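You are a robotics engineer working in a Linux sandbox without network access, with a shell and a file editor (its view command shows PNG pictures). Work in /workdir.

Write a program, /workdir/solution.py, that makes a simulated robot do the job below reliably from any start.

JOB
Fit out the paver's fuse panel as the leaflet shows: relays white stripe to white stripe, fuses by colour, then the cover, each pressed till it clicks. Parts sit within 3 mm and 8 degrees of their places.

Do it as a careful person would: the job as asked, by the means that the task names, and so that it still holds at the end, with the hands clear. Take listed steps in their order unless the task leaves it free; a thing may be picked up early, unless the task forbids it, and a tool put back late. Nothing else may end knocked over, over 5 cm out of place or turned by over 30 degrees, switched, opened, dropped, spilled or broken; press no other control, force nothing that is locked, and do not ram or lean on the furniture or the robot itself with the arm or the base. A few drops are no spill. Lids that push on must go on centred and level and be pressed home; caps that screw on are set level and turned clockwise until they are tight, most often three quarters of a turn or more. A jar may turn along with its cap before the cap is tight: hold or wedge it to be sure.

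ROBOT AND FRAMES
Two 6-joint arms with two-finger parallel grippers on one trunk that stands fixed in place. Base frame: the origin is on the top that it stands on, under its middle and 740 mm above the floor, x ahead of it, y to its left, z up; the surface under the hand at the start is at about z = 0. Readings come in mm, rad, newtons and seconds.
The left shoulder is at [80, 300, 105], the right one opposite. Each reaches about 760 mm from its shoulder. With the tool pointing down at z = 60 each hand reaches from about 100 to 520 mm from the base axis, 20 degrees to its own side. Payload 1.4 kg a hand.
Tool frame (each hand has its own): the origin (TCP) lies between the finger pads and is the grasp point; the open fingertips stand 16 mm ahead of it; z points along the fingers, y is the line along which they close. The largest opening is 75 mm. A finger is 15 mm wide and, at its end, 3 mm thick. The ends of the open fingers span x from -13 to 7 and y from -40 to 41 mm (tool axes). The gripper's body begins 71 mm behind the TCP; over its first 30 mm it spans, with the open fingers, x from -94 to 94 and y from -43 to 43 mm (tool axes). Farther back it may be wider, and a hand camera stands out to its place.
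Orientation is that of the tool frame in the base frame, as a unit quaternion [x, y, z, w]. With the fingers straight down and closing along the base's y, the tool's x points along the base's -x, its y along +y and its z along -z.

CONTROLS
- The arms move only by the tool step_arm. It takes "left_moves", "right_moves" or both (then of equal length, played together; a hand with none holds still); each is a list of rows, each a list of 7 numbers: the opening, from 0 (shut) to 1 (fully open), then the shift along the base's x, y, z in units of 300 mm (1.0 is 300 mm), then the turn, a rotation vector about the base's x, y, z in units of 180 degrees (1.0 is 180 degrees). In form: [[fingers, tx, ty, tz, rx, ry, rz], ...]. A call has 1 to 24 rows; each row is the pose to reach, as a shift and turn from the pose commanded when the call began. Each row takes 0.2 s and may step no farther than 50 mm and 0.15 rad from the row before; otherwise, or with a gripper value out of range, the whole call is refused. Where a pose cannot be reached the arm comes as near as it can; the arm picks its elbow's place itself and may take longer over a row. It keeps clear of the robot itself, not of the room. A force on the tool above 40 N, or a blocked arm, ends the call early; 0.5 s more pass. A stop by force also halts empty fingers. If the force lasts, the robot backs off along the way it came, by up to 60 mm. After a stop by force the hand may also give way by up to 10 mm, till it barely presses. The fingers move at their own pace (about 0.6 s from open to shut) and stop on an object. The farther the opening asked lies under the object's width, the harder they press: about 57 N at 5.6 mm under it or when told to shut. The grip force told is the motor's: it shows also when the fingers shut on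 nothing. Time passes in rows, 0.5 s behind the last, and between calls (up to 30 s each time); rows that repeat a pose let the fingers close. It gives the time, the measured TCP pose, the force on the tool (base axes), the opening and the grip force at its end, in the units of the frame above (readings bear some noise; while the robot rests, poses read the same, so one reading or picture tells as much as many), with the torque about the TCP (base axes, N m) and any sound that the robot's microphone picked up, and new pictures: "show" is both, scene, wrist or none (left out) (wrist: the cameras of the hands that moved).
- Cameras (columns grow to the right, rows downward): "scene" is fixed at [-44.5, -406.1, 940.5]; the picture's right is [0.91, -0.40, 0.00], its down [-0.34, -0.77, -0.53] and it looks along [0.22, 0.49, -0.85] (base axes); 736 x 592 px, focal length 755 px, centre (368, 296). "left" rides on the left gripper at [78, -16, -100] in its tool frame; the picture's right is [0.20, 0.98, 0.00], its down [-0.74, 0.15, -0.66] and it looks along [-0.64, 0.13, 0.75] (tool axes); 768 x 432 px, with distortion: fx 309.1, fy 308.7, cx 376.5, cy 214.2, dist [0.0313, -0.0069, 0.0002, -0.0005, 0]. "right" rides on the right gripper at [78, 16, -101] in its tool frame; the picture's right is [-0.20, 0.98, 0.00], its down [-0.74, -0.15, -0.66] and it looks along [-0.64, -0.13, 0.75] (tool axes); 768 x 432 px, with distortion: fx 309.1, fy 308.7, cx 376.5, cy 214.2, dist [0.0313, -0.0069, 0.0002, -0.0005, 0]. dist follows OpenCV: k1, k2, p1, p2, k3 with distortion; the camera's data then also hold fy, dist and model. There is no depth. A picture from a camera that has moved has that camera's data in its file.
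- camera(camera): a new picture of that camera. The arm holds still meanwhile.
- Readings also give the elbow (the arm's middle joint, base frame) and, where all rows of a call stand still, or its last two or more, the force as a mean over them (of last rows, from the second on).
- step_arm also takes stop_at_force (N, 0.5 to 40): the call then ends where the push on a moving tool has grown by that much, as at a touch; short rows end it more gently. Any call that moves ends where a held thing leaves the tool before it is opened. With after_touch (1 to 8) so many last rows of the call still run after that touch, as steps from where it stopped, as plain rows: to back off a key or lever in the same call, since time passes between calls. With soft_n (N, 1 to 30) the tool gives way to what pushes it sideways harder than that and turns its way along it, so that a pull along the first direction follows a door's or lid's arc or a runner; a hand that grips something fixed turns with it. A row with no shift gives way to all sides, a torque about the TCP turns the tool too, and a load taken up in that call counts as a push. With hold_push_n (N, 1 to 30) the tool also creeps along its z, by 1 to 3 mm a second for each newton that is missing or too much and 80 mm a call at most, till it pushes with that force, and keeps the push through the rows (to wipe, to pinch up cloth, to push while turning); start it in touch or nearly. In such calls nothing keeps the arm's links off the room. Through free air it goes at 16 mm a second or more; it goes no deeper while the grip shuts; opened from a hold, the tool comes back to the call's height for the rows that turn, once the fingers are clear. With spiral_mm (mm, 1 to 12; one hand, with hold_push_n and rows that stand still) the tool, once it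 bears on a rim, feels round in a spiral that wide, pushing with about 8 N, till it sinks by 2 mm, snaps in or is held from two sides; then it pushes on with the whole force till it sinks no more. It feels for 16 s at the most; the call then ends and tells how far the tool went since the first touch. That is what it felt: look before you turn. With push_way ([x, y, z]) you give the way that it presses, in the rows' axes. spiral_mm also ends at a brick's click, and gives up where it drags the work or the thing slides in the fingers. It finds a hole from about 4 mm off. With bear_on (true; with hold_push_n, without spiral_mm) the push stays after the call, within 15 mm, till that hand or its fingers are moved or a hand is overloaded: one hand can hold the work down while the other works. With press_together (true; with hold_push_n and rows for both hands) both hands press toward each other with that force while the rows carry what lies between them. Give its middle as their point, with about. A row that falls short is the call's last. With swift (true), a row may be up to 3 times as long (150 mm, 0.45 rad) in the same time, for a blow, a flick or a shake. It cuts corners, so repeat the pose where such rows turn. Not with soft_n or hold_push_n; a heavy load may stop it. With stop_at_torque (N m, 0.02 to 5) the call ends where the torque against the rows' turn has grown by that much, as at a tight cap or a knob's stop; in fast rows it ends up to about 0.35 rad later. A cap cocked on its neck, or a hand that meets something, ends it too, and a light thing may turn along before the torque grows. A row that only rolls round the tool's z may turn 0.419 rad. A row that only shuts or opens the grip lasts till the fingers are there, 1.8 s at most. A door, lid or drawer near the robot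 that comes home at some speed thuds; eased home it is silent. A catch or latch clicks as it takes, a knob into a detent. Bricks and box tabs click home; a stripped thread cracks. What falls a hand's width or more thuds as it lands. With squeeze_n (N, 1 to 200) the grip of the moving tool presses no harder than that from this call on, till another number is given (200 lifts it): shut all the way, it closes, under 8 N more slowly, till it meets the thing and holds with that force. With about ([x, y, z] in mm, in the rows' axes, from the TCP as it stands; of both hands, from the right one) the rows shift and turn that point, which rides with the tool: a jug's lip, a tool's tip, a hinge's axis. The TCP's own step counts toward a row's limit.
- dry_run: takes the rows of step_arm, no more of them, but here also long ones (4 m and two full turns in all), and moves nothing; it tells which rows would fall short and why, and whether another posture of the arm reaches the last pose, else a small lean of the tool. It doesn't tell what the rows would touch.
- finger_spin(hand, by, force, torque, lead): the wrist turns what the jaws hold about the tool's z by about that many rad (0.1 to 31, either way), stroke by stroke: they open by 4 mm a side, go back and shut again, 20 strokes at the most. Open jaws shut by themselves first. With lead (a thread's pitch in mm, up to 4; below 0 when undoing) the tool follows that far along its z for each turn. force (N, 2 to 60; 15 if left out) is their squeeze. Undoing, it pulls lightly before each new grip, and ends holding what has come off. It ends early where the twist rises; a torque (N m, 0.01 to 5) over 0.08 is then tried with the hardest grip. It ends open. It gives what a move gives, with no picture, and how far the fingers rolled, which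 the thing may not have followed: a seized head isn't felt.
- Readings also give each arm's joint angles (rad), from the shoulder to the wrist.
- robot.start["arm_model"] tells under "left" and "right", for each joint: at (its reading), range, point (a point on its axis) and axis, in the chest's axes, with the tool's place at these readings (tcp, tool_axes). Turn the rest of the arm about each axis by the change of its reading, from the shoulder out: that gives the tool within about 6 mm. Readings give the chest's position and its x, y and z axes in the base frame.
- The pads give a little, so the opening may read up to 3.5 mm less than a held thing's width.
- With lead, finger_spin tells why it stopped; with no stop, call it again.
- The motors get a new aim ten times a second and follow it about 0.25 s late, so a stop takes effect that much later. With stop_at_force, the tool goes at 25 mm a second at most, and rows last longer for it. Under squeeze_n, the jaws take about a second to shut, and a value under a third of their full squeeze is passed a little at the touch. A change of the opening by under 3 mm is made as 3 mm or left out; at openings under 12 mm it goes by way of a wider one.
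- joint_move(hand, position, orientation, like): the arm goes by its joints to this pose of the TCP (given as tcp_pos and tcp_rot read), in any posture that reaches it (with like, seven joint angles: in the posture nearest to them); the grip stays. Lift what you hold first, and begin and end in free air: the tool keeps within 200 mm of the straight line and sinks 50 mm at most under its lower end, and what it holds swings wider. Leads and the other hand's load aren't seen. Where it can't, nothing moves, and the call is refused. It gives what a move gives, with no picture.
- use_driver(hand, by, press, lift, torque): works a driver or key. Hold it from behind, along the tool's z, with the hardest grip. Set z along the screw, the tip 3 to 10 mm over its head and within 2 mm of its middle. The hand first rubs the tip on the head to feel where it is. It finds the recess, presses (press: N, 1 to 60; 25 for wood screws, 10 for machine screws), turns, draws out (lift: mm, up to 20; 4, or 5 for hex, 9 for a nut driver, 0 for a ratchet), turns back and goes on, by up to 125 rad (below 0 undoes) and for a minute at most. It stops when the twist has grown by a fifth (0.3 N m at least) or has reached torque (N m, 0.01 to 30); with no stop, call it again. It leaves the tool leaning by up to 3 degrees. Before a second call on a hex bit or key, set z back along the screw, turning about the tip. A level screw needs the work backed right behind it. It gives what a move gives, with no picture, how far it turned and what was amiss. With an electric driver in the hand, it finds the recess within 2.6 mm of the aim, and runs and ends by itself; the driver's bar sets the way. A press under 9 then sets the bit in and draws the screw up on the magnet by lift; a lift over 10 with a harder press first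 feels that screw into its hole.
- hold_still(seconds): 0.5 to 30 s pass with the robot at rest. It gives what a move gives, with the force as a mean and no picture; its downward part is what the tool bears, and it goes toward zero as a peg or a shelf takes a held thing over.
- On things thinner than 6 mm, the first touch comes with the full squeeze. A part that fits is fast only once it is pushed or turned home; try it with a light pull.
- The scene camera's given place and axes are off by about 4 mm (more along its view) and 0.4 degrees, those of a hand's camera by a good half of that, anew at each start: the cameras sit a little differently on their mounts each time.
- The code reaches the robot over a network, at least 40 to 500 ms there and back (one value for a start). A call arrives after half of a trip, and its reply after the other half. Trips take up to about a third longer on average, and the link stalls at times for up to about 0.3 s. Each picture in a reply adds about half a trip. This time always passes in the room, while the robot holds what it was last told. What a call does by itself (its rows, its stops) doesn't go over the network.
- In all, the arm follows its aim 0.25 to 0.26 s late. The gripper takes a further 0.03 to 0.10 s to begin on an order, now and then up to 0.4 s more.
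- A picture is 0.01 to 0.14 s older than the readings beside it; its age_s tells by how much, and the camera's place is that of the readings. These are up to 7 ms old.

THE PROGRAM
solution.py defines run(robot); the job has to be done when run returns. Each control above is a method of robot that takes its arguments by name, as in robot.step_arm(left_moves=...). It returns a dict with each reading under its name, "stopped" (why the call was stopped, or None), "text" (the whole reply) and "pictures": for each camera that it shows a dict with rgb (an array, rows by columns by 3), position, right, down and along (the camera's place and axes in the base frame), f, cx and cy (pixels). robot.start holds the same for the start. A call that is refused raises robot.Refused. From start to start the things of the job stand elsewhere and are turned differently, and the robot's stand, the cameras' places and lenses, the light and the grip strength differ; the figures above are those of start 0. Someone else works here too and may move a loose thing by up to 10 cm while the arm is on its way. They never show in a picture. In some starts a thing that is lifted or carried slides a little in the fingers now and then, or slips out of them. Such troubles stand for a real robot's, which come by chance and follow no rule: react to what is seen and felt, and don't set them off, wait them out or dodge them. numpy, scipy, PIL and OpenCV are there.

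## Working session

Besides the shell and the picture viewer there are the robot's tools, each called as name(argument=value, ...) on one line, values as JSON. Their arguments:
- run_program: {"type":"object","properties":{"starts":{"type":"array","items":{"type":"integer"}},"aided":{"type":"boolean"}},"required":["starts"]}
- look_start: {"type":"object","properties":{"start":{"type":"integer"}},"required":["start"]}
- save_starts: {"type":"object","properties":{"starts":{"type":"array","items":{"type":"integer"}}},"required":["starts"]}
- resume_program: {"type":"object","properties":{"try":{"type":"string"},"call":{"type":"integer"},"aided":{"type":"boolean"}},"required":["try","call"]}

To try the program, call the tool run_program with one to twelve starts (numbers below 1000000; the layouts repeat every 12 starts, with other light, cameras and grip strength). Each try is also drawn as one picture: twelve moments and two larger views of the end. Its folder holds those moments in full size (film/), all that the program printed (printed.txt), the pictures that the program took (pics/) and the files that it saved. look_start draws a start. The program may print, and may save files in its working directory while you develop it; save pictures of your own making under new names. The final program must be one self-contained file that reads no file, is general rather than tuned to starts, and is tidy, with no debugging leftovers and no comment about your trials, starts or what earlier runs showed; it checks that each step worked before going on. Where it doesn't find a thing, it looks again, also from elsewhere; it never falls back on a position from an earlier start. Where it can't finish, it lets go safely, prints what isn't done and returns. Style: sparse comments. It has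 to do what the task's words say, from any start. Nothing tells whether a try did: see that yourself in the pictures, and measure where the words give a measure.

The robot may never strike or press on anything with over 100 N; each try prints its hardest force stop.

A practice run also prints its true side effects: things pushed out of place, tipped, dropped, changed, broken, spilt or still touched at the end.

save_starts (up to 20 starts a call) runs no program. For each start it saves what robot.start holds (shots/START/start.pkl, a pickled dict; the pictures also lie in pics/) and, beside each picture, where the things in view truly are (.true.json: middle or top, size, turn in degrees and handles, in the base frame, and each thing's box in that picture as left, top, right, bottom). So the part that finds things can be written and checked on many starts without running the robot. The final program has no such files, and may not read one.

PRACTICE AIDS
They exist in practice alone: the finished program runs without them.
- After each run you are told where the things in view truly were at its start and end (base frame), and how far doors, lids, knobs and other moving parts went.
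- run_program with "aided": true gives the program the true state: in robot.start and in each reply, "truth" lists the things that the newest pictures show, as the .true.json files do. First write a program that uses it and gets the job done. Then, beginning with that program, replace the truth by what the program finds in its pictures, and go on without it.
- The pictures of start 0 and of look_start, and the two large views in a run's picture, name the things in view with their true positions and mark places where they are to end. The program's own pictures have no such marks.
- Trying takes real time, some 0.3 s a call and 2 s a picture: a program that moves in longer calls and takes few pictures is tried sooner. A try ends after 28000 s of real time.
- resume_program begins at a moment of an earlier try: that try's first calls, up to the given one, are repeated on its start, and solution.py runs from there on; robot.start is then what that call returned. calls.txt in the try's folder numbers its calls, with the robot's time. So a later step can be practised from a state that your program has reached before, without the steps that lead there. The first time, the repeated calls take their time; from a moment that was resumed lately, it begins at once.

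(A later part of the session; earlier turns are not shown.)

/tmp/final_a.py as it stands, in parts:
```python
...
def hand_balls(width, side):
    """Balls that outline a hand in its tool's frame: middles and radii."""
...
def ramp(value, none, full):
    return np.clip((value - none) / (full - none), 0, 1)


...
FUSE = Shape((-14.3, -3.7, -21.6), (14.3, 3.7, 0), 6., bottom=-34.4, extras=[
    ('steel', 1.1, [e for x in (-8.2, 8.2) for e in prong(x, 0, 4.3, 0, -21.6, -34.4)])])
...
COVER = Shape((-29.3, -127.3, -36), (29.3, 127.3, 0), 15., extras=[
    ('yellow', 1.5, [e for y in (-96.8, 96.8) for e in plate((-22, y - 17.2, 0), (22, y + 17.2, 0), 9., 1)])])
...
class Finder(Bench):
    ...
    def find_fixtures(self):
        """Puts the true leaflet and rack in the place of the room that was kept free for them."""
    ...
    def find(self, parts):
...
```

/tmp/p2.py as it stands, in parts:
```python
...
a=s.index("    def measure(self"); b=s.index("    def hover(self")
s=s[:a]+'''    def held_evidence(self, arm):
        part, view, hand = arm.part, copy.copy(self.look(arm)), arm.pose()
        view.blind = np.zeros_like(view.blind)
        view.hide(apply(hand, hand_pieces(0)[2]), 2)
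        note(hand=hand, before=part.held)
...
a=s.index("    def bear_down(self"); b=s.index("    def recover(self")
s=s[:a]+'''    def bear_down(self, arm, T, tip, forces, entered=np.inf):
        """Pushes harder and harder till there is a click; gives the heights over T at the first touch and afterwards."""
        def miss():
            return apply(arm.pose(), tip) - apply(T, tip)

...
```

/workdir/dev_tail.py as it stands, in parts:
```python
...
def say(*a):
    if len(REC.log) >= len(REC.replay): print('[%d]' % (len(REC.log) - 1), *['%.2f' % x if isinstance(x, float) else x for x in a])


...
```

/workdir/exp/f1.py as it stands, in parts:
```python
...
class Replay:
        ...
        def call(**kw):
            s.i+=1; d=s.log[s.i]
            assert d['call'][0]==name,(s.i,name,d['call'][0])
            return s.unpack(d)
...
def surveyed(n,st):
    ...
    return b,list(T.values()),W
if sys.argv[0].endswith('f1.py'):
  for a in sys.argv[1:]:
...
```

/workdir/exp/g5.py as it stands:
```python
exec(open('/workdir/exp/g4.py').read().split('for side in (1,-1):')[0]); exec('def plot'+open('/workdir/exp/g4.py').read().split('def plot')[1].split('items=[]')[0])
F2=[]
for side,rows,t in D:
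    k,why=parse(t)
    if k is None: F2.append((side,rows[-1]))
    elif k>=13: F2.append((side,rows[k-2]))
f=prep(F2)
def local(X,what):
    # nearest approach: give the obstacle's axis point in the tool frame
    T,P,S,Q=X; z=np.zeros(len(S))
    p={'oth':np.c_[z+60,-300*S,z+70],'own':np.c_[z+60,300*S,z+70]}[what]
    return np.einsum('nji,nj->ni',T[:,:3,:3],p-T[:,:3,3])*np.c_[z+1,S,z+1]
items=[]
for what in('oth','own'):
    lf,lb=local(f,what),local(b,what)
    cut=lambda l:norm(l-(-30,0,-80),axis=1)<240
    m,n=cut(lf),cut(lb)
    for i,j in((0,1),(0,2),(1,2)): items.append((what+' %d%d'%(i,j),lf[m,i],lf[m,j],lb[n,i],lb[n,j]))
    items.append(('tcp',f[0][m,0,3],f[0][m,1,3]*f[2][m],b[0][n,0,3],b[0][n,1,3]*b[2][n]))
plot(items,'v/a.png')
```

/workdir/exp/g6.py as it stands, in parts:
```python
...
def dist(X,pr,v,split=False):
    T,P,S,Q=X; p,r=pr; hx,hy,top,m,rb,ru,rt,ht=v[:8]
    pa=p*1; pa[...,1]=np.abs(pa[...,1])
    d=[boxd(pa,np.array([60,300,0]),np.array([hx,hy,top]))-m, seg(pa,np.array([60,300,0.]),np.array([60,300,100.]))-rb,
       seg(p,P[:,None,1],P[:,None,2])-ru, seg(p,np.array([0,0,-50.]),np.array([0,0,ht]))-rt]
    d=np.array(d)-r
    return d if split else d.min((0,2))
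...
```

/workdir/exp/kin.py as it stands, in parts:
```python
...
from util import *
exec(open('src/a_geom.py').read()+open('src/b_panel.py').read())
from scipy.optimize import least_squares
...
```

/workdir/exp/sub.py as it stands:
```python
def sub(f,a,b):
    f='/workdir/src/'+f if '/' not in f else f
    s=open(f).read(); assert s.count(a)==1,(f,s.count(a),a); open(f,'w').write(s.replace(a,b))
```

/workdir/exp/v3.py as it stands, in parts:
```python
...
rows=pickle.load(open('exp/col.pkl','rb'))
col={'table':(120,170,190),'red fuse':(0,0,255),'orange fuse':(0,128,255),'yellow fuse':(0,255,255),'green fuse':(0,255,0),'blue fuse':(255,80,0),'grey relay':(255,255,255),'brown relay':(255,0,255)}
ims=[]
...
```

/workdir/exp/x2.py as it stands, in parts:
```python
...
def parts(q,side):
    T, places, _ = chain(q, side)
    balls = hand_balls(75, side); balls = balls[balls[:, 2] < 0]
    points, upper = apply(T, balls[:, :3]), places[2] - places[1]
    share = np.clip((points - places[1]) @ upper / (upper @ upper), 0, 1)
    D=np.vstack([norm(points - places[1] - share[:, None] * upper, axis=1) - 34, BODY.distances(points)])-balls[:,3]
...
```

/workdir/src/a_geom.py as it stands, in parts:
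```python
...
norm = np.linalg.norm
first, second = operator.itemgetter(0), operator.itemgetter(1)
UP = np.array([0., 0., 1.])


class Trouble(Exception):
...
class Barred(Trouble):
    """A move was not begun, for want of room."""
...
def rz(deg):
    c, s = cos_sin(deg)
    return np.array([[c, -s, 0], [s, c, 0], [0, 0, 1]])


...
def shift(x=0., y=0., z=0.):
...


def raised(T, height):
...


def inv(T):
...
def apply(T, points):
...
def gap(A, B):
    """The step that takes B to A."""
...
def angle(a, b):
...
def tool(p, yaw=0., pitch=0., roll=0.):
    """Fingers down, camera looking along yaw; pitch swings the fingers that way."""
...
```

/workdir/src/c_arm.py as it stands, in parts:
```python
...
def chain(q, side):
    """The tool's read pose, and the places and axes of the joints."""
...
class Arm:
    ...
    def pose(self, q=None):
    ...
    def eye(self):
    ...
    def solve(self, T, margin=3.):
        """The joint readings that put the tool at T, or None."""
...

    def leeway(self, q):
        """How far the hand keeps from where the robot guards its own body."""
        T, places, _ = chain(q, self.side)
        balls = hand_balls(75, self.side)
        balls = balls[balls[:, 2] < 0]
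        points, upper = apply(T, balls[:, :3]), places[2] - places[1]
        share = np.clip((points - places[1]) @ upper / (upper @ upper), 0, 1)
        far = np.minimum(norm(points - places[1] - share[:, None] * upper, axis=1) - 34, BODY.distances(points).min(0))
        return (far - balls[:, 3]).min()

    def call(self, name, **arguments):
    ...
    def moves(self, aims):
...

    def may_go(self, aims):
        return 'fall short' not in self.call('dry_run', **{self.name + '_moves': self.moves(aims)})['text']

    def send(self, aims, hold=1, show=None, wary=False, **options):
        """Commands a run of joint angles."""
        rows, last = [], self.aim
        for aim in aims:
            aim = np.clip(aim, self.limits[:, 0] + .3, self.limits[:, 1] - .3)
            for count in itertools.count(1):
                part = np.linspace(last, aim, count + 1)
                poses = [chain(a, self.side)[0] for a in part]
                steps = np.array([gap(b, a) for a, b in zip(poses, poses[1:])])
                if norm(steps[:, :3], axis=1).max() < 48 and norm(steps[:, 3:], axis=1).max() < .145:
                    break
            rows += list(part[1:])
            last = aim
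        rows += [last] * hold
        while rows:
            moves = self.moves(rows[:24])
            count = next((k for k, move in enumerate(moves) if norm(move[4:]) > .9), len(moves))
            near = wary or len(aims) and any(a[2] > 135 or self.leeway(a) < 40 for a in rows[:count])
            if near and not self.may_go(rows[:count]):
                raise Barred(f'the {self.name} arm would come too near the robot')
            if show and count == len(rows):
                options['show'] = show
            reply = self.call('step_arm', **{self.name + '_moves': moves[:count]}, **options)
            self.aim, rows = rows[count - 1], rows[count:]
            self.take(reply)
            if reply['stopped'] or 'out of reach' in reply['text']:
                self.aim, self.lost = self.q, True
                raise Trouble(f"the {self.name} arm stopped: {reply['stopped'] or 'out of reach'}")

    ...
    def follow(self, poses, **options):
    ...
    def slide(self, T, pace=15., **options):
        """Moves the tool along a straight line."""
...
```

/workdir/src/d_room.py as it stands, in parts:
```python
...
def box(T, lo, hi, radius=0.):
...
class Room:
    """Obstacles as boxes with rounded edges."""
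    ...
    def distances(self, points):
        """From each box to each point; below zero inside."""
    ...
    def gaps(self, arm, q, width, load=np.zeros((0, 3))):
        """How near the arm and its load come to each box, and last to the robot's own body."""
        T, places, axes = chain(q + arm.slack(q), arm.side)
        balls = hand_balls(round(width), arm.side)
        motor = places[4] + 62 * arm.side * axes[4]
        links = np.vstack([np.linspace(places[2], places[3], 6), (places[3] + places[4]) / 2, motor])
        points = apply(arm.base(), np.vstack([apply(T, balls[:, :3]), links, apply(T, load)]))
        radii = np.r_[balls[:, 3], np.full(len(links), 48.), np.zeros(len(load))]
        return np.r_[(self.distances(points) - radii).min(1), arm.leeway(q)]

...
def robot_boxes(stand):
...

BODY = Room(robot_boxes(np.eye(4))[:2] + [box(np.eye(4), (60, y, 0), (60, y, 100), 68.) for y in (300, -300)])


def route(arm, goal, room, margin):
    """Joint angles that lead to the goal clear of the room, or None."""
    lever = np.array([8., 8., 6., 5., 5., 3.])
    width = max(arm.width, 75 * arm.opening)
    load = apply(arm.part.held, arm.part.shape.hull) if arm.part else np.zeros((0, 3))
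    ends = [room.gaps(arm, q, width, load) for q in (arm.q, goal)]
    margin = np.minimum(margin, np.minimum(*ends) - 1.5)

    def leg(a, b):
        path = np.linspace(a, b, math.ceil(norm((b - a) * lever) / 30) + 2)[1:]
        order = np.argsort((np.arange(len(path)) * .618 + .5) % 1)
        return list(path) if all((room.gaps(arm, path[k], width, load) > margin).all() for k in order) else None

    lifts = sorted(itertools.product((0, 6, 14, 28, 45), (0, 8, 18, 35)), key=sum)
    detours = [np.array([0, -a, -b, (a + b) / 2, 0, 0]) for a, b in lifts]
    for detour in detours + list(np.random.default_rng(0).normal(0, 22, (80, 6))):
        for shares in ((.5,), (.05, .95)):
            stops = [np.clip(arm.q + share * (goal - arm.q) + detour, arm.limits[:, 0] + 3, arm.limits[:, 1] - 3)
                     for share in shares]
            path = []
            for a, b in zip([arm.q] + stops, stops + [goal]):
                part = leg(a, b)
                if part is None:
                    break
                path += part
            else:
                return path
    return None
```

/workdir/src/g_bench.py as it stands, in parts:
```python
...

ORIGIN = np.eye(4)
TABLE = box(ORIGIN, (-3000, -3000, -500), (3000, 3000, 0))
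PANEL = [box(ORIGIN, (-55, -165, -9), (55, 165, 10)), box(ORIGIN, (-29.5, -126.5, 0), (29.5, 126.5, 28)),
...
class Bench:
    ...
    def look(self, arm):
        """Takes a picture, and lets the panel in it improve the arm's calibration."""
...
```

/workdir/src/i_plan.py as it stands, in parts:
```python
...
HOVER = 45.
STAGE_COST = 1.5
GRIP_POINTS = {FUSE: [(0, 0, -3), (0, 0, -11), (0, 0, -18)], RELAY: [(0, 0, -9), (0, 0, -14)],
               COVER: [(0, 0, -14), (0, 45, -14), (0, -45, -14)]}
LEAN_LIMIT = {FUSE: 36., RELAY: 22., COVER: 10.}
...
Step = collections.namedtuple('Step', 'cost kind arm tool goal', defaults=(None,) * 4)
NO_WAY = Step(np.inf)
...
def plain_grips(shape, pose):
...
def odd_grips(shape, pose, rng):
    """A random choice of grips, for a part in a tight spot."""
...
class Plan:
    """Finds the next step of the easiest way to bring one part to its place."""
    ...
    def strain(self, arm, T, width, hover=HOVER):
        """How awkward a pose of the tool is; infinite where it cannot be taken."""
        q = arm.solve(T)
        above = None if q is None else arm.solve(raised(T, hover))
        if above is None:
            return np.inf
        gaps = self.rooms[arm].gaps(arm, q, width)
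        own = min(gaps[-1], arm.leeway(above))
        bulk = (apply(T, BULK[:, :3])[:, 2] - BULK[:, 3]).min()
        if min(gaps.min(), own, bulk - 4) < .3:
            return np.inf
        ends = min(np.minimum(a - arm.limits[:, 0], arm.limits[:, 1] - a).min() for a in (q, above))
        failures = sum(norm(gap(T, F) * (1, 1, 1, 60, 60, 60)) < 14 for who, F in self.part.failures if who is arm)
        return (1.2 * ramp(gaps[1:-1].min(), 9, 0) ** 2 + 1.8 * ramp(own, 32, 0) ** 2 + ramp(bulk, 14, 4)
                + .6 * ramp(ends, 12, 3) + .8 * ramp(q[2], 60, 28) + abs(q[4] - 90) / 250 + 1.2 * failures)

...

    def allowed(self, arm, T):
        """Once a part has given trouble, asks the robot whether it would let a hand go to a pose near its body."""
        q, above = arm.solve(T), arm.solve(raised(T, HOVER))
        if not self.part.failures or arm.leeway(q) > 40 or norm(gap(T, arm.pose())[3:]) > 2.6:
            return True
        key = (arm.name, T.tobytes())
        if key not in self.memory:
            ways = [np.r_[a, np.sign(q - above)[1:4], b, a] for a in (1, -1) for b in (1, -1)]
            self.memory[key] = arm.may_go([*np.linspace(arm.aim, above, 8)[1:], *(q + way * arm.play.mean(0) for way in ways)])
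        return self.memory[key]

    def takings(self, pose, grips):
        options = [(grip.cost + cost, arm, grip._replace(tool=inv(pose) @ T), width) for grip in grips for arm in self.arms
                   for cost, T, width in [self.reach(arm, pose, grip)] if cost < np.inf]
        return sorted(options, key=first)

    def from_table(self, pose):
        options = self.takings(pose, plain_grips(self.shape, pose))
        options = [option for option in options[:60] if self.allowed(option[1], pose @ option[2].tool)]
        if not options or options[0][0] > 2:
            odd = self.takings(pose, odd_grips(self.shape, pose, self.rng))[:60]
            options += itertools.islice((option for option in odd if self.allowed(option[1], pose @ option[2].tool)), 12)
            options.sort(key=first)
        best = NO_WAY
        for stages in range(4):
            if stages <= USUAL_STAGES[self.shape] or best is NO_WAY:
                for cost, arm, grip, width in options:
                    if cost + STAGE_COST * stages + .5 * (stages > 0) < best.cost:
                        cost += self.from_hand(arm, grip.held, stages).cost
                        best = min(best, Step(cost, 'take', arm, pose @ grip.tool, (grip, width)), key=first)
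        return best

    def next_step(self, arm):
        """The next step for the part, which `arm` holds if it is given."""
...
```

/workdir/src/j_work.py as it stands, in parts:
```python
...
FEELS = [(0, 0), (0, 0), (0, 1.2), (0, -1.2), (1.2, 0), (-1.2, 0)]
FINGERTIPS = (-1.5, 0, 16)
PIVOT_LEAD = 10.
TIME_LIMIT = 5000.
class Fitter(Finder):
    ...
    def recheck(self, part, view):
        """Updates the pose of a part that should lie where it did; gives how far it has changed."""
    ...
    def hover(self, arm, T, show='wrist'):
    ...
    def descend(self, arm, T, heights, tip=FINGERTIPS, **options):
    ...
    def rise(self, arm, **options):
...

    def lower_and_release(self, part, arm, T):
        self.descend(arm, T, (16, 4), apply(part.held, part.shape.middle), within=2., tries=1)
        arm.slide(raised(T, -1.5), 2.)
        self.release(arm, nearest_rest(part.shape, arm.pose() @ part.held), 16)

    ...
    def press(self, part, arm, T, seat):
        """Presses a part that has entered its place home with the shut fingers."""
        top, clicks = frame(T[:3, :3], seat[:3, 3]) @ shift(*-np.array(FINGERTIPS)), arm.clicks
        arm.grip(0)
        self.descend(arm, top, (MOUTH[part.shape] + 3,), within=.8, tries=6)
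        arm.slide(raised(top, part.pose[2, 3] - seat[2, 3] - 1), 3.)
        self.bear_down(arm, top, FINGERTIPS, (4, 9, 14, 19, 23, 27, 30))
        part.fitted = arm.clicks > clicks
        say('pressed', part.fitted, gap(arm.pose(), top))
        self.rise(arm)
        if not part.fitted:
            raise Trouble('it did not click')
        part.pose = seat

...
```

```bash
cd /workdir; cat > exp/g7.py <<'E'
exec(open('/workdir/exp/g6.py').read())
base=hand_balls(30,1); fixed=base[~((base[:,0]==78)&(base[:,2]==-100))]
def pts2(X,extra):
    T,P,S,Q=X; bl=np.vstack([fixed,extra]); bl=bl[None]*np.c_[S*0+1,S,S*0+1,S*0+1][:,None]
    return np.einsum('nij,nkj->nki',T[:,:3,:3],bl[...,:3])+T[:,None,:3,3],bl[...,3]
def d2(X,v): return dist(X,pts2(X,v[8:].reshape(-1,4)),v)
sel=lambda X,n:tuple(a[::n] for a in X)
res=lambda v: np.r_[d2(b,v),np.minimum(d2(sel(f,2),v),0),.02*(v-v0)]
for v0 in (np.array([25,105,50,5,58,41,48,50,78,-16,-100,22.]),np.array([25,105,50,5,58,41,48,50,80,-30,-100,17.,80,0,-100,17.])):
    s=least_squares(res,v0,loss='soft_l1',f_scale=2,max_nfev=18)
    db,df=d2(b,s.x),d2(f,s.x)
    print(s.x.round(1),'boundary',np.percentile(db,[1,5,25,50,75,95,99]).round(1),'feasible',np.percentile(df,[.2,1,5]).round(1))
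    d=dist(b,pts2(b,s.x[8:].reshape(-1,4)),s.x,True); k=d.min(2).argmin(0)
    for kk in range(4): print('  body',kk,(k==kk).sum(),np.percentile(db[k==kk],[5,25,50,75,95]).round(1) if (k==kk).any() else '')
    for i in np.argsort(-db)[:12]: print('   ',b[2][i],b[3][i].round(),b[0][i][:3,3].round(),b[1][i][4].round(),db[i].round(),k[i])
E
time python3 exp/g7.py
```

```text
[  39.1  122.2   66.4  -10.8   60.6   42.9   44.5   65.6   84.   -18.3 -111.1   16.3] boundary [-5.2 -3.4 -1.5  0.1  1.8  4.7 10.1] feasible [-11.6  -4.5  -0.7]
  body 0 1656 [-3.1 -1.5  0.1  1.7  3.9]
  body 1 32 [-2.4 -0.3  0.1  2.1  6.3]
  body 2 103 [-5.  -2.2  1.3  3.4  6.7]
  body 3 85 [-4.1 -1.7  1.9  7.4 15.1]
    1 [ 74.   4. 130.  71.  64.  86.] [ -2. 107.  58.] [122.  83. 176.] 25.0 3
    1 [ 74.   5. 130.  69.  64.  86.] [ -2. 107.  52.] [122.  83. 170.] 22.0 3
    1 [ 95. -20. 145.  28. 107. -88.] [126.  29.  66.] [ 42. 102. 198.] 18.0 3
    1 [ 95. -20. 145.  28. 107. -88.] [126.  29.  66.] [ 42. 102. 198.] 18.0 3
    1 [ 91.  -7. 125.  53.  93. -25.] [84. 71. 62.] [ 56.  57. 231.] 16.0 3
    1 [ 90. -11. 133.  41.  96. -37.] [107.  56.  49.] [ 62.  68. 215.] 13.0 3
    1 [ 90. -11. 133.  41.  96. -37.] [107.  56.  49.] [ 62.  68. 215.] 13.0 3
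    1 [74. 45. 59. 58. 73. 57.] [ 115. -206.   67.] [ 190. -164.  216.] 13.0 0
    1 [ 24.  -3. 134.  77.  78.  26.] [115. 216.  66.] [238. 220. 186.] 12.0 0
    1 [ 90.  -7. 124.  58.  78. -61.] [62. 65. 64.] [ 59.  60. 236.] 11.0 3
    1 [ 89.  45.  68.  69. 104.   8.] [ 105. -105.   16.] [  72. -154.  178.] 11.0 0
    1 [ 89.  45.  68.  69. 104.   8.] [ 105. -105.   16.] [  72. -154.  178.] 11.0 0
[  39.   122.1   66.3  -10.8   60.5   42.6   44.6   65.7  101.5  -58.9 -101.8  -23.6   84.4  -17.2 -110.7   15.6] boundary [-5.  -3.3 -1.5  0.1  1.8  4.8 10.2] feasible [-11.7  -4.3  -0.7]
  body 0 1657 [-3.1 -1.5  0.1  1.7  3.9]
  body 1 31 [-2.2 -0.3  0.2  1.6  6.7]
  body 2 102 [-4.7 -2.   1.   3.8  6.1]
  body 3 86 [-4.1 -1.7  2.   7.3 14.9]
    1 [ 74.   4. 130.  71.  64.  86.] [ -2. 107.  58.] [122.  83. 176.] 25.0 3
    1 [ 74.   5. 130.  69.  64.  86.] [ -2. 107.  52.] [122.  83. 170.] 22.0 3
    1 [ 95. -20. 145.  28. 107. -88.] [126.  29.  66.] [ 42. 102. 198.] 18.0 3
    1 [ 95. -20. 145.  28. 107. -88.] [126.  29.  66.] [ 42. 102. 198.] 18.0 3
    1 [ 91.  -7. 125.  53.  93. -25.] [84. 71. 62.] [ 56.  57. 231.] 16.0 3
    1 [ 90. -11. 133.  41.  96. -37.] [107.  56.  49.] [ 62.  68. 215.] 13.0 3
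    1 [ 90. -11. 133.  41.  96. -37.] [107.  56.  49.] [ 62.  68. 215.] 13.0 3
    1 [74. 45. 59. 58. 73. 57.] [ 115. -206.   67.] [ 190. -164.  216.] 13.0 0
    1 [ 24.  -3. 134.  77.  78.  26.] [115. 216.  66.] [238. 220. 186.] 12.0 0
    1 [ 89.  45.  68.  69. 104.   8.] [ 105. -105.   16.] [  72. -154.  178.] 11.0 0
    1 [ 89.  45.  68.  69. 104.   8.] [ 105. -105.   16.] [  72. -154.  178.] 11.0 0
    1 [ 90.  -7. 124.  58.  78. -61.] [62. 65. 64.] [ 59.  60. 236.] 11.0 3
real	1m58.593s
user	1m57.038s
sys	0m4.193s
```

```bash
cd /workdir; cat > /tmp/p.py <<'E'
exec(open('/workdir/exp/sub.py').read())
sub('c_arm.py','''    def leeway(self, q):
        """How far the hand keeps from where the robot guards its own body."""
        T, places, _ = chain(q, self.side)
        balls = hand_balls(75, self.side)
        balls = balls[balls[:, 2] < 0]
        points, upper = apply(T, balls[:, :3]), places[2] - places[1]
        share = np.clip((points - places[1]) @ upper / (upper @ upper), 0, 1)
        far = np.minimum(norm(points - places[1] - share[:, None] * upper, axis=1) - 34, BODY.distances(points).min(0))
        return (far - balls[:, 3]).min()
''','''    def leeway(self, q, width):
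        """How far the hand keeps from where the robot guards its own body."""
        T, places, _ = chain(q, self.side)
        balls = hand_balls(round(width), self.side)
        points, upper = apply(T, balls[:, :3]), places[2] - places[1]
        share = np.clip((points - places[1]) @ upper / (upper @ upper), 0, 1)
        to_upper_arm = norm(points - places[1] - share[:, None] * upper, axis=1) - 43
        return (np.minimum(to_upper_arm, GUARDED.distances(points).min(0)) - balls[:, 3]).min()

    def widest(self):
        return max(self.width, 75 * self.opening)
''')
sub('c_arm.py','''    def may_go(self, aims):
        return 'fall short' not in self.call('dry_run', **{self.name + '_moves': self.moves(aims)})['text']

''','')
sub('c_arm.py','''            near = wary or len(aims) and any(a[2] > 135 or self.leeway(a) < 40 for a in rows[:count])
            if near and not self.may_go(rows[:count]):
                raise Barred(f'the {self.name} arm would come too near the robot')
            if show and count == len(rows):
                options['show'] = show
            reply = self.call('step_arm', **{self.name + '_moves': moves[:count]}, **options)
''','''            order = {self.name + '_moves': moves[:count]}
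            near = wary or len(aims) and any(a[2] > 135 or self.leeway(a, self.widest()) < 25 for a in rows[:count])
            if near and 'fall short' in self.call('dry_run', **order)['text']:
                raise Barred(f'the {self.name} arm would come too near the robot')
            if show and count == len(rows):
                order['show'] = show
            reply = self.call('step_arm', **order, **options)
''')
sub('d_room.py','arm.leeway(q)]','arm.leeway(q, width)]')
sub('d_room.py','''BODY = Room(robot_boxes(np.eye(4))[:2] + [box(np.eye(4), (60, y, 0), (60, y, 100), 68.) for y in (300, -300)])
''','''GUARDED = Room([box(ORIGIN, (0, 0, -50), (0, 0, 66), 52.)]
               + [box(ORIGIN, (60, y, 0), (60, y, 100), 61.) for y in (300, -300)]
               + [box(ORIGIN, (31.5, y - 111.5, -50), (88.5, y + 111.5, 56)) for y in (300, -300)])
''')
sub('d_room.py','''    width = max(arm.width, 75 * arm.opening)
''','''    width = arm.widest()
''')
sub('g_bench.py','ORIGIN = np.eye(4)\n','')
sub('a_geom.py','UP = np.array([0., 0., 1.])\n','UP = np.array([0., 0., 1.])\nORIGIN = np.eye(4)\n')
sub('i_plan.py','arm.leeway(above))','arm.leeway(above, width))')
sub('i_plan.py','if min(gaps.min(), own, bulk - 4) < .3:','if min(gaps.min(), own - 3, bulk - 4) < .3:')
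sub('i_plan.py','1.8 * ramp(own, 32, 0) ** 2','2.5 * ramp(own, 24, 3) ** 2')
s=open('/workdir/src/i_plan.py').read()
a,b=s.index('    def allowed('),s.index('    def takings(')
s=s[:a]+'''    def dragging(self, pose):
        """Shut fingertips on top of a part that is hard to grip where it lies, to draw it into the open."""
        shape, best = self.shape, NO_WAY
        hull, middle = apply(pose, shape.hull), apply(pose, shape.middle)

        def openness(way):
            along = [self.clutter.distances(hull + share * way).min() for share in np.linspace(0, 1, 6)]
            return -np.inf if min(along) < min(along[0] - 1, 5) else min(along[-1], 45) - norm(middle + way) / 5

        way = max((rz(yaw) @ (DRAG, 0, 0) for yaw in range(0, 360, 15)), key=openness)
        for _ in range(500 if openness(way) > -np.inf else 0):
            point = apply(pose, shape.middle + shape.half * self.rng.uniform(-.6, .6, 3))
            T = tool((*point[:2], hull[:, 2].max()), *self.rng.uniform((0, -35, -25), (360, 35, 25))) @ shift(*-FINGERTIPS)
            for arm in self.arms:
                cost = self.strain(arm, T, 0) + angle(T[:3, 2], -UP) / 100
                if cost < best.cost:
                    cost = max(cost, self.strain(arm, shift(*way) @ T, 0))
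                    best = min(best, Step(cost, 'drag', arm, T, (inv(pose) @ T, way)), key=first)
        return best

'''+s[b:]
open('/workdir/src/i_plan.py','w').write(s)
sub('i_plan.py','''        options = [option for option in options[:60] if self.allowed(option[1], pose @ option[2].tool)]
        if not options or options[0][0] > 2:
            odd = self.takings(pose, odd_grips(self.shape, pose, self.rng))[:60]
            options += itertools.islice((option for option in odd if self.allowed(option[1], pose @ option[2].tool)), 12)
            options.sort(key=first)
        best = NO_WAY
''','''        if not options or options[0][0] > 2:
            options = sorted(options + self.takings(pose, odd_grips(self.shape, pose, self.rng))[:12], key=first)
        easiest = options[0][0] if options else np.inf
        if easiest > DRAG_COST and self.shape is not COVER:
            step = self.dragging(pose)
            if step.cost + DRAG_COST < easiest:
                return step
        best = NO_WAY
''')
sub('i_plan.py','for cost, arm, grip, width in options:','for cost, arm, grip, width in options[:60]:')
sub('i_plan.py','STAGE_COST = 1.5\n','STAGE_COST = 1.5\nDRAG, DRAG_COST = 55., 2.2\n')
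sub('i_plan.py','PINCH = ','FINGERTIPS = np.array([-1.5, 0., 16.])\nPINCH = ')
sub('j_work.py','FINGERTIPS = (-1.5, 0, 16)\n','')
sub('j_work.py','shift(*-np.array(FINGERTIPS))','shift(*-FINGERTIPS)')
sub('j_work.py','''    def lower_and_release(''','''    def drag(self, part, arm, goal):
        touch, way = goal
        arm.opening = 0.
        self.hover(arm, part.pose @ touch)
        if self.recheck(part, self.look(arm)) > 6:
            return
        T = part.pose @ touch
        self.descend(arm, T, (20, 6), within=1.5, tries=2)
        part.near, part.pose = part.middle() + way, None
        part.failures.append((arm, T))
        arm.slide(raised(T, -5), 3.)
        arm.follow([shift(*share * way) @ raised(T, -5) for share in np.linspace(0, 1, 13)[1:]])
        say('  dragged', gap(arm.pose(), T), arm.reply[arm.name + '_force'])
        self.rise(arm)

    def lower_and_release(''')
E
python3 /tmp/p.py
cat > exp/p1.py <<'E'
exec(open('/workdir/exp/f1.py').read().split("if sys.argv[0]")[0])
import copy
b,things,W=surveyed(21,62)
_say=say; say=lambda *a:None
b.find_fixtures(); b.find(b.parts); say=_say
part=[p for p in b.parts if p.name=='blue fuse'][0]
for p in b.parts[:3]: p.pose=p.seats[0]
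P0=part.pose.copy()
for dx,dy in [(0,0),(8,0),(0,-8),(8,-8),(14,-14),(-8,0),(0,8),(20,-10)]:
    part.pose=shift(dx,dy)@P0; t0=time.time()
    pl=Plan(b,part); o=pl.takings(part.pose,plain_grips(FUSE,part.pose)); o2=pl.takings(part.pose,odd_grips(FUSE,part.pose,pl.rng))
    d=pl.dragging(part.pose); s=pl.next_step(None)
    print((dx,dy),'plain',[(round(x[0],1),x[1].name[0],round(x[2].span)) for x in o[:3]],'odd',[(round(x[0],1),x[1].name[0],round(x[2].span)) for x in o2[:3]],'drag %.1f'%d.cost,d.arm and (d.arm.name,d.goal[1].round(),d.arm.solve(d.tool).round(),round(d.arm.leeway(d.arm.solve(d.tool),0))),'->',s.kind,'%.1f'%s.cost,'%.0fs'%(time.time()-t0))
E
python3 exp/p1.py
```

```text
Traceback (most recent call last):
  File "/workdir/exp/p1.py", line 3, in <module>
    b,things,W=surveyed(21,62)
               ~~~~~~~~^^^^^^^
  File "<string>", line 24, in surveyed
  File "/workdir/src/g_bench.py", line 173, in survey
    self.explore(arm, cells, need)
    ~~~~~~~~~~~~^^^^^^^^^^^^^^^^^^
  File "/workdir/src/g_bench.py", line 166, in explore
    self.views.append(self.look(arm))
                      ~~~~~~~~~^^^^^
  File "/workdir/src/g_bench.py", line 58, in look
    view = arm.view()
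  File "/workdir/src/c_arm.py", line 288, in view
    return self.blinkered(picture or self.robot.camera(camera=self.name)['pictures'][self.name], self.width, 2)
                                     ~~~~~~~~~~~~~~~~~^^^^^^^^^^^^^^^^^^
  File "<string>", line 14, in call
AssertionError: (97, 'camera', 'dry_run')
```

```bash
cd /workdir; ls; wc -l src/*.py; cat build.py; cat dev_tail.py; ls exp | head -100
```

```text
build.py
dev_tail.py
exp
pics
runs
shots
solution.py
src
src_ctx3
src_ctx4
src_ctx5
src_ctx7
start0
v
   176 src/a_geom.py
   176 src/b_panel.py
   288 src/c_arm.py
   115 src/d_room.py
   215 src/e_fit.py
   155 src/f_parts.py
   200 src/g_bench.py
   143 src/h_find.py
   257 src/i_plan.py
   318 src/j_work.py
  2043 total
import sys,glob
# usage: build.py final | dev [extra.py ...] [run:start:call]
mode=sys.argv[1]; extra=[a for a in sys.argv[2:] if a.endswith('.py')]; res=[a for a in sys.argv[2:] if ':' in a]
s=''.join(open(f).read() for f in sorted(glob.glob('/workdir/src/*.py')))+''.join('\n'+open(f).read() for f in extra)
if mode=='final':
    s=''.join(l for l in s.splitlines(True) if not l.strip().startswith(('say(','note(')))
else:
    s+=open('/workdir/dev_tail.py').read()
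    if res:
        n,st,c=res[0].split(':'); s=s.replace('RESUME = None',"RESUME = ('/workdir/runs/%03d_start%s/log.pkl', %s)"%(int(n),st,c))
open('/workdir/solution.py','w').write(s)
print(len(s.splitlines()),'lines')


# ================================================================ development recorder
import pickle, traceback, os, sys, time


class Recorder:
    def __init__(s, robot, replay=None):
        s.r, s.log, s.Refused = robot, [], robot.Refused
        s.replay = replay or []
        s.start = s.rec('start', {}, s.unpack(s.replay[0]) if s.replay else robot.start)

    @staticmethod
    def unpack(d):
        r = {k: v for k, v in d.items() if k not in ('pics', 'call', 'notes', 'refused')}
        r['pictures'] = {c: dict(p, rgb=cv2.imdecode(p['rgb'], 1)[:, :, ::-1].copy()) for c, p in d['pics'].items()}
        return r

    def rec(s, name, kw, r):
        d = {k: v for k, v in r.items() if k != 'pictures'}
        d['pics'] = {c: {k: (v if k != 'rgb' else cv2.imencode('.png', v[:, :, ::-1])[1]) for k, v in p.items()}
                     for c, p in (r.get('pictures') or {}).items()}
        d['call'] = (name, kw); d['notes'] = {}; d['wall'] = time.time(); d['cpu'] = time.process_time()
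        s.log.append(d)
        return r

    def __getattr__(s, name):
        def call(**kw):
            if len(s.log) < len(s.replay):
                d = s.replay[len(s.log)]
                if d['call'][0] != name: print('REPLAY DIVERGES', len(s.log), name, d['call'][0])
                if 'refused' in d:
                    s.log.append(d); raise s.Refused(d['refused'])
                return s.rec(name, kw, s.unpack(d))
            try:
                r = getattr(s.r, name)(**kw)
            except s.Refused as e:
                s.rec(name, kw, {'refused': str(e)}); print('REFUSED', len(s.log) - 1, name, e)
                raise
            if r.get('stopped'): print('  [%d] STOPPED' % len(s.log), r['stopped'])
            return s.rec(name, kw, r)
        return call


def note(**kw):
    REC.log[-1]['notes'].update(kw)


def say(*a):
    if len(REC.log) >= len(REC.replay): print('[%d]' % (len(REC.log) - 1), *['%.2f' % x if isinstance(x, float) else x for x in a])


def watch(f):
    global FITTER
    FITTER = f


def audit(part, pose):
    truth = REC.log[-1].get('truth')
    if not truth: return ''
    guess = inv(FITTER.stand)
    known = [shift(330, y, 0) for y in (150, 50, 0, -50)] + [frame(rz(-45 * s), (410, 155 * s, 0)) for s in (1, -1)]
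    W = min(known, key=lambda T: norm(T[:3, 3] - guess[:3, 3]))
    c = apply(W @ pose, (0, 0, part.shape.bottom / 2))
    ts = [t for t in truth if t['name'].endswith(part.name)]
    if not ts: return 'unseen'
    t = min(ts, key=lambda t: norm(t['centre'] - c))
    return 'err %s tilt %.0f/%s' % (((c - t['centre']) @ W[:3, :3]).round(1), angle(pose[:3, 2], UP), t.get('tilt'))


np.set_printoptions(precision=2, suppress=True, linewidth=170)
_run = run
RESUME = None
TAIL = 1


def run(robot):
    global REC
    real_out = sys.stdout
    sys.stdout = open('say.txt', 'w')
    replay = None
    if RESUME:
        replay = pickle.load(open(RESUME[0], 'rb'))[:RESUME[1] + 1]
    REC = Recorder(robot, replay)
    try:
        _run(REC)
    except BaseException:
        traceback.print_exc(file=sys.stdout)
    finally:
        pickle.dump(REC.log, open('log.pkl', 'wb'))
        sys.stdout.close(); sys.stdout = real_out
        print(''.join(open('say.txt').readlines()[-TAIL:])[-200 * TAIL:])
        print('calls', len(REC.log), 'pics', sum(len(d['pics']) for d in REC.log), 'cpu %.0f' % time.process_time())
aims.py
ba1.pkl
ba1.py
ba2.pkl
ba2.py
base0.py
cal.pkl
calls.py
check.py
col.pkl
ds.py
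e1.py
e10run.py
e2.py
e3.py
e4.py
e4run.py
e5run.py
e6run.py
e7run.py
e8run.py
e9run.py
f1.py
fits.pkl
found24.pkl
found25.pkl
found26.pkl
found27.pkl
found28.pkl
found29.pkl
found30.pkl
found31.pkl
found32.pkl
found33.pkl
found34.pkl
found35.pkl
g1.py
g2.py
g3.py
g4.py
g5.py
g6.py
g7.py
geo.py
kin.py
lib.py
o1.py
o2.py
o3.py
p1.py
p2.py
p3.py
p4.py
p5.py
panels.pkl
r1.py
r2.py
r3.py
r4.py
r5.py
r6.py
show.py
sub.py
t1.py
t10.py
t2.py
t3.py
t4.py
t5.py
t6.py
t7.py
t8.py
t9.py
util.py
v1.py
v10.py
v11.py
v2.py
v3.py
v4.py
v5.py
v6.py
v7.py
v8.py
v9.py
w1.py
w10.py
w11.py
w12.py
w13.py
w14.py
w15.py
w2.py
w3.py
w4.py
w5.py
w6.py
w7.py
w8.py
w9.py
```

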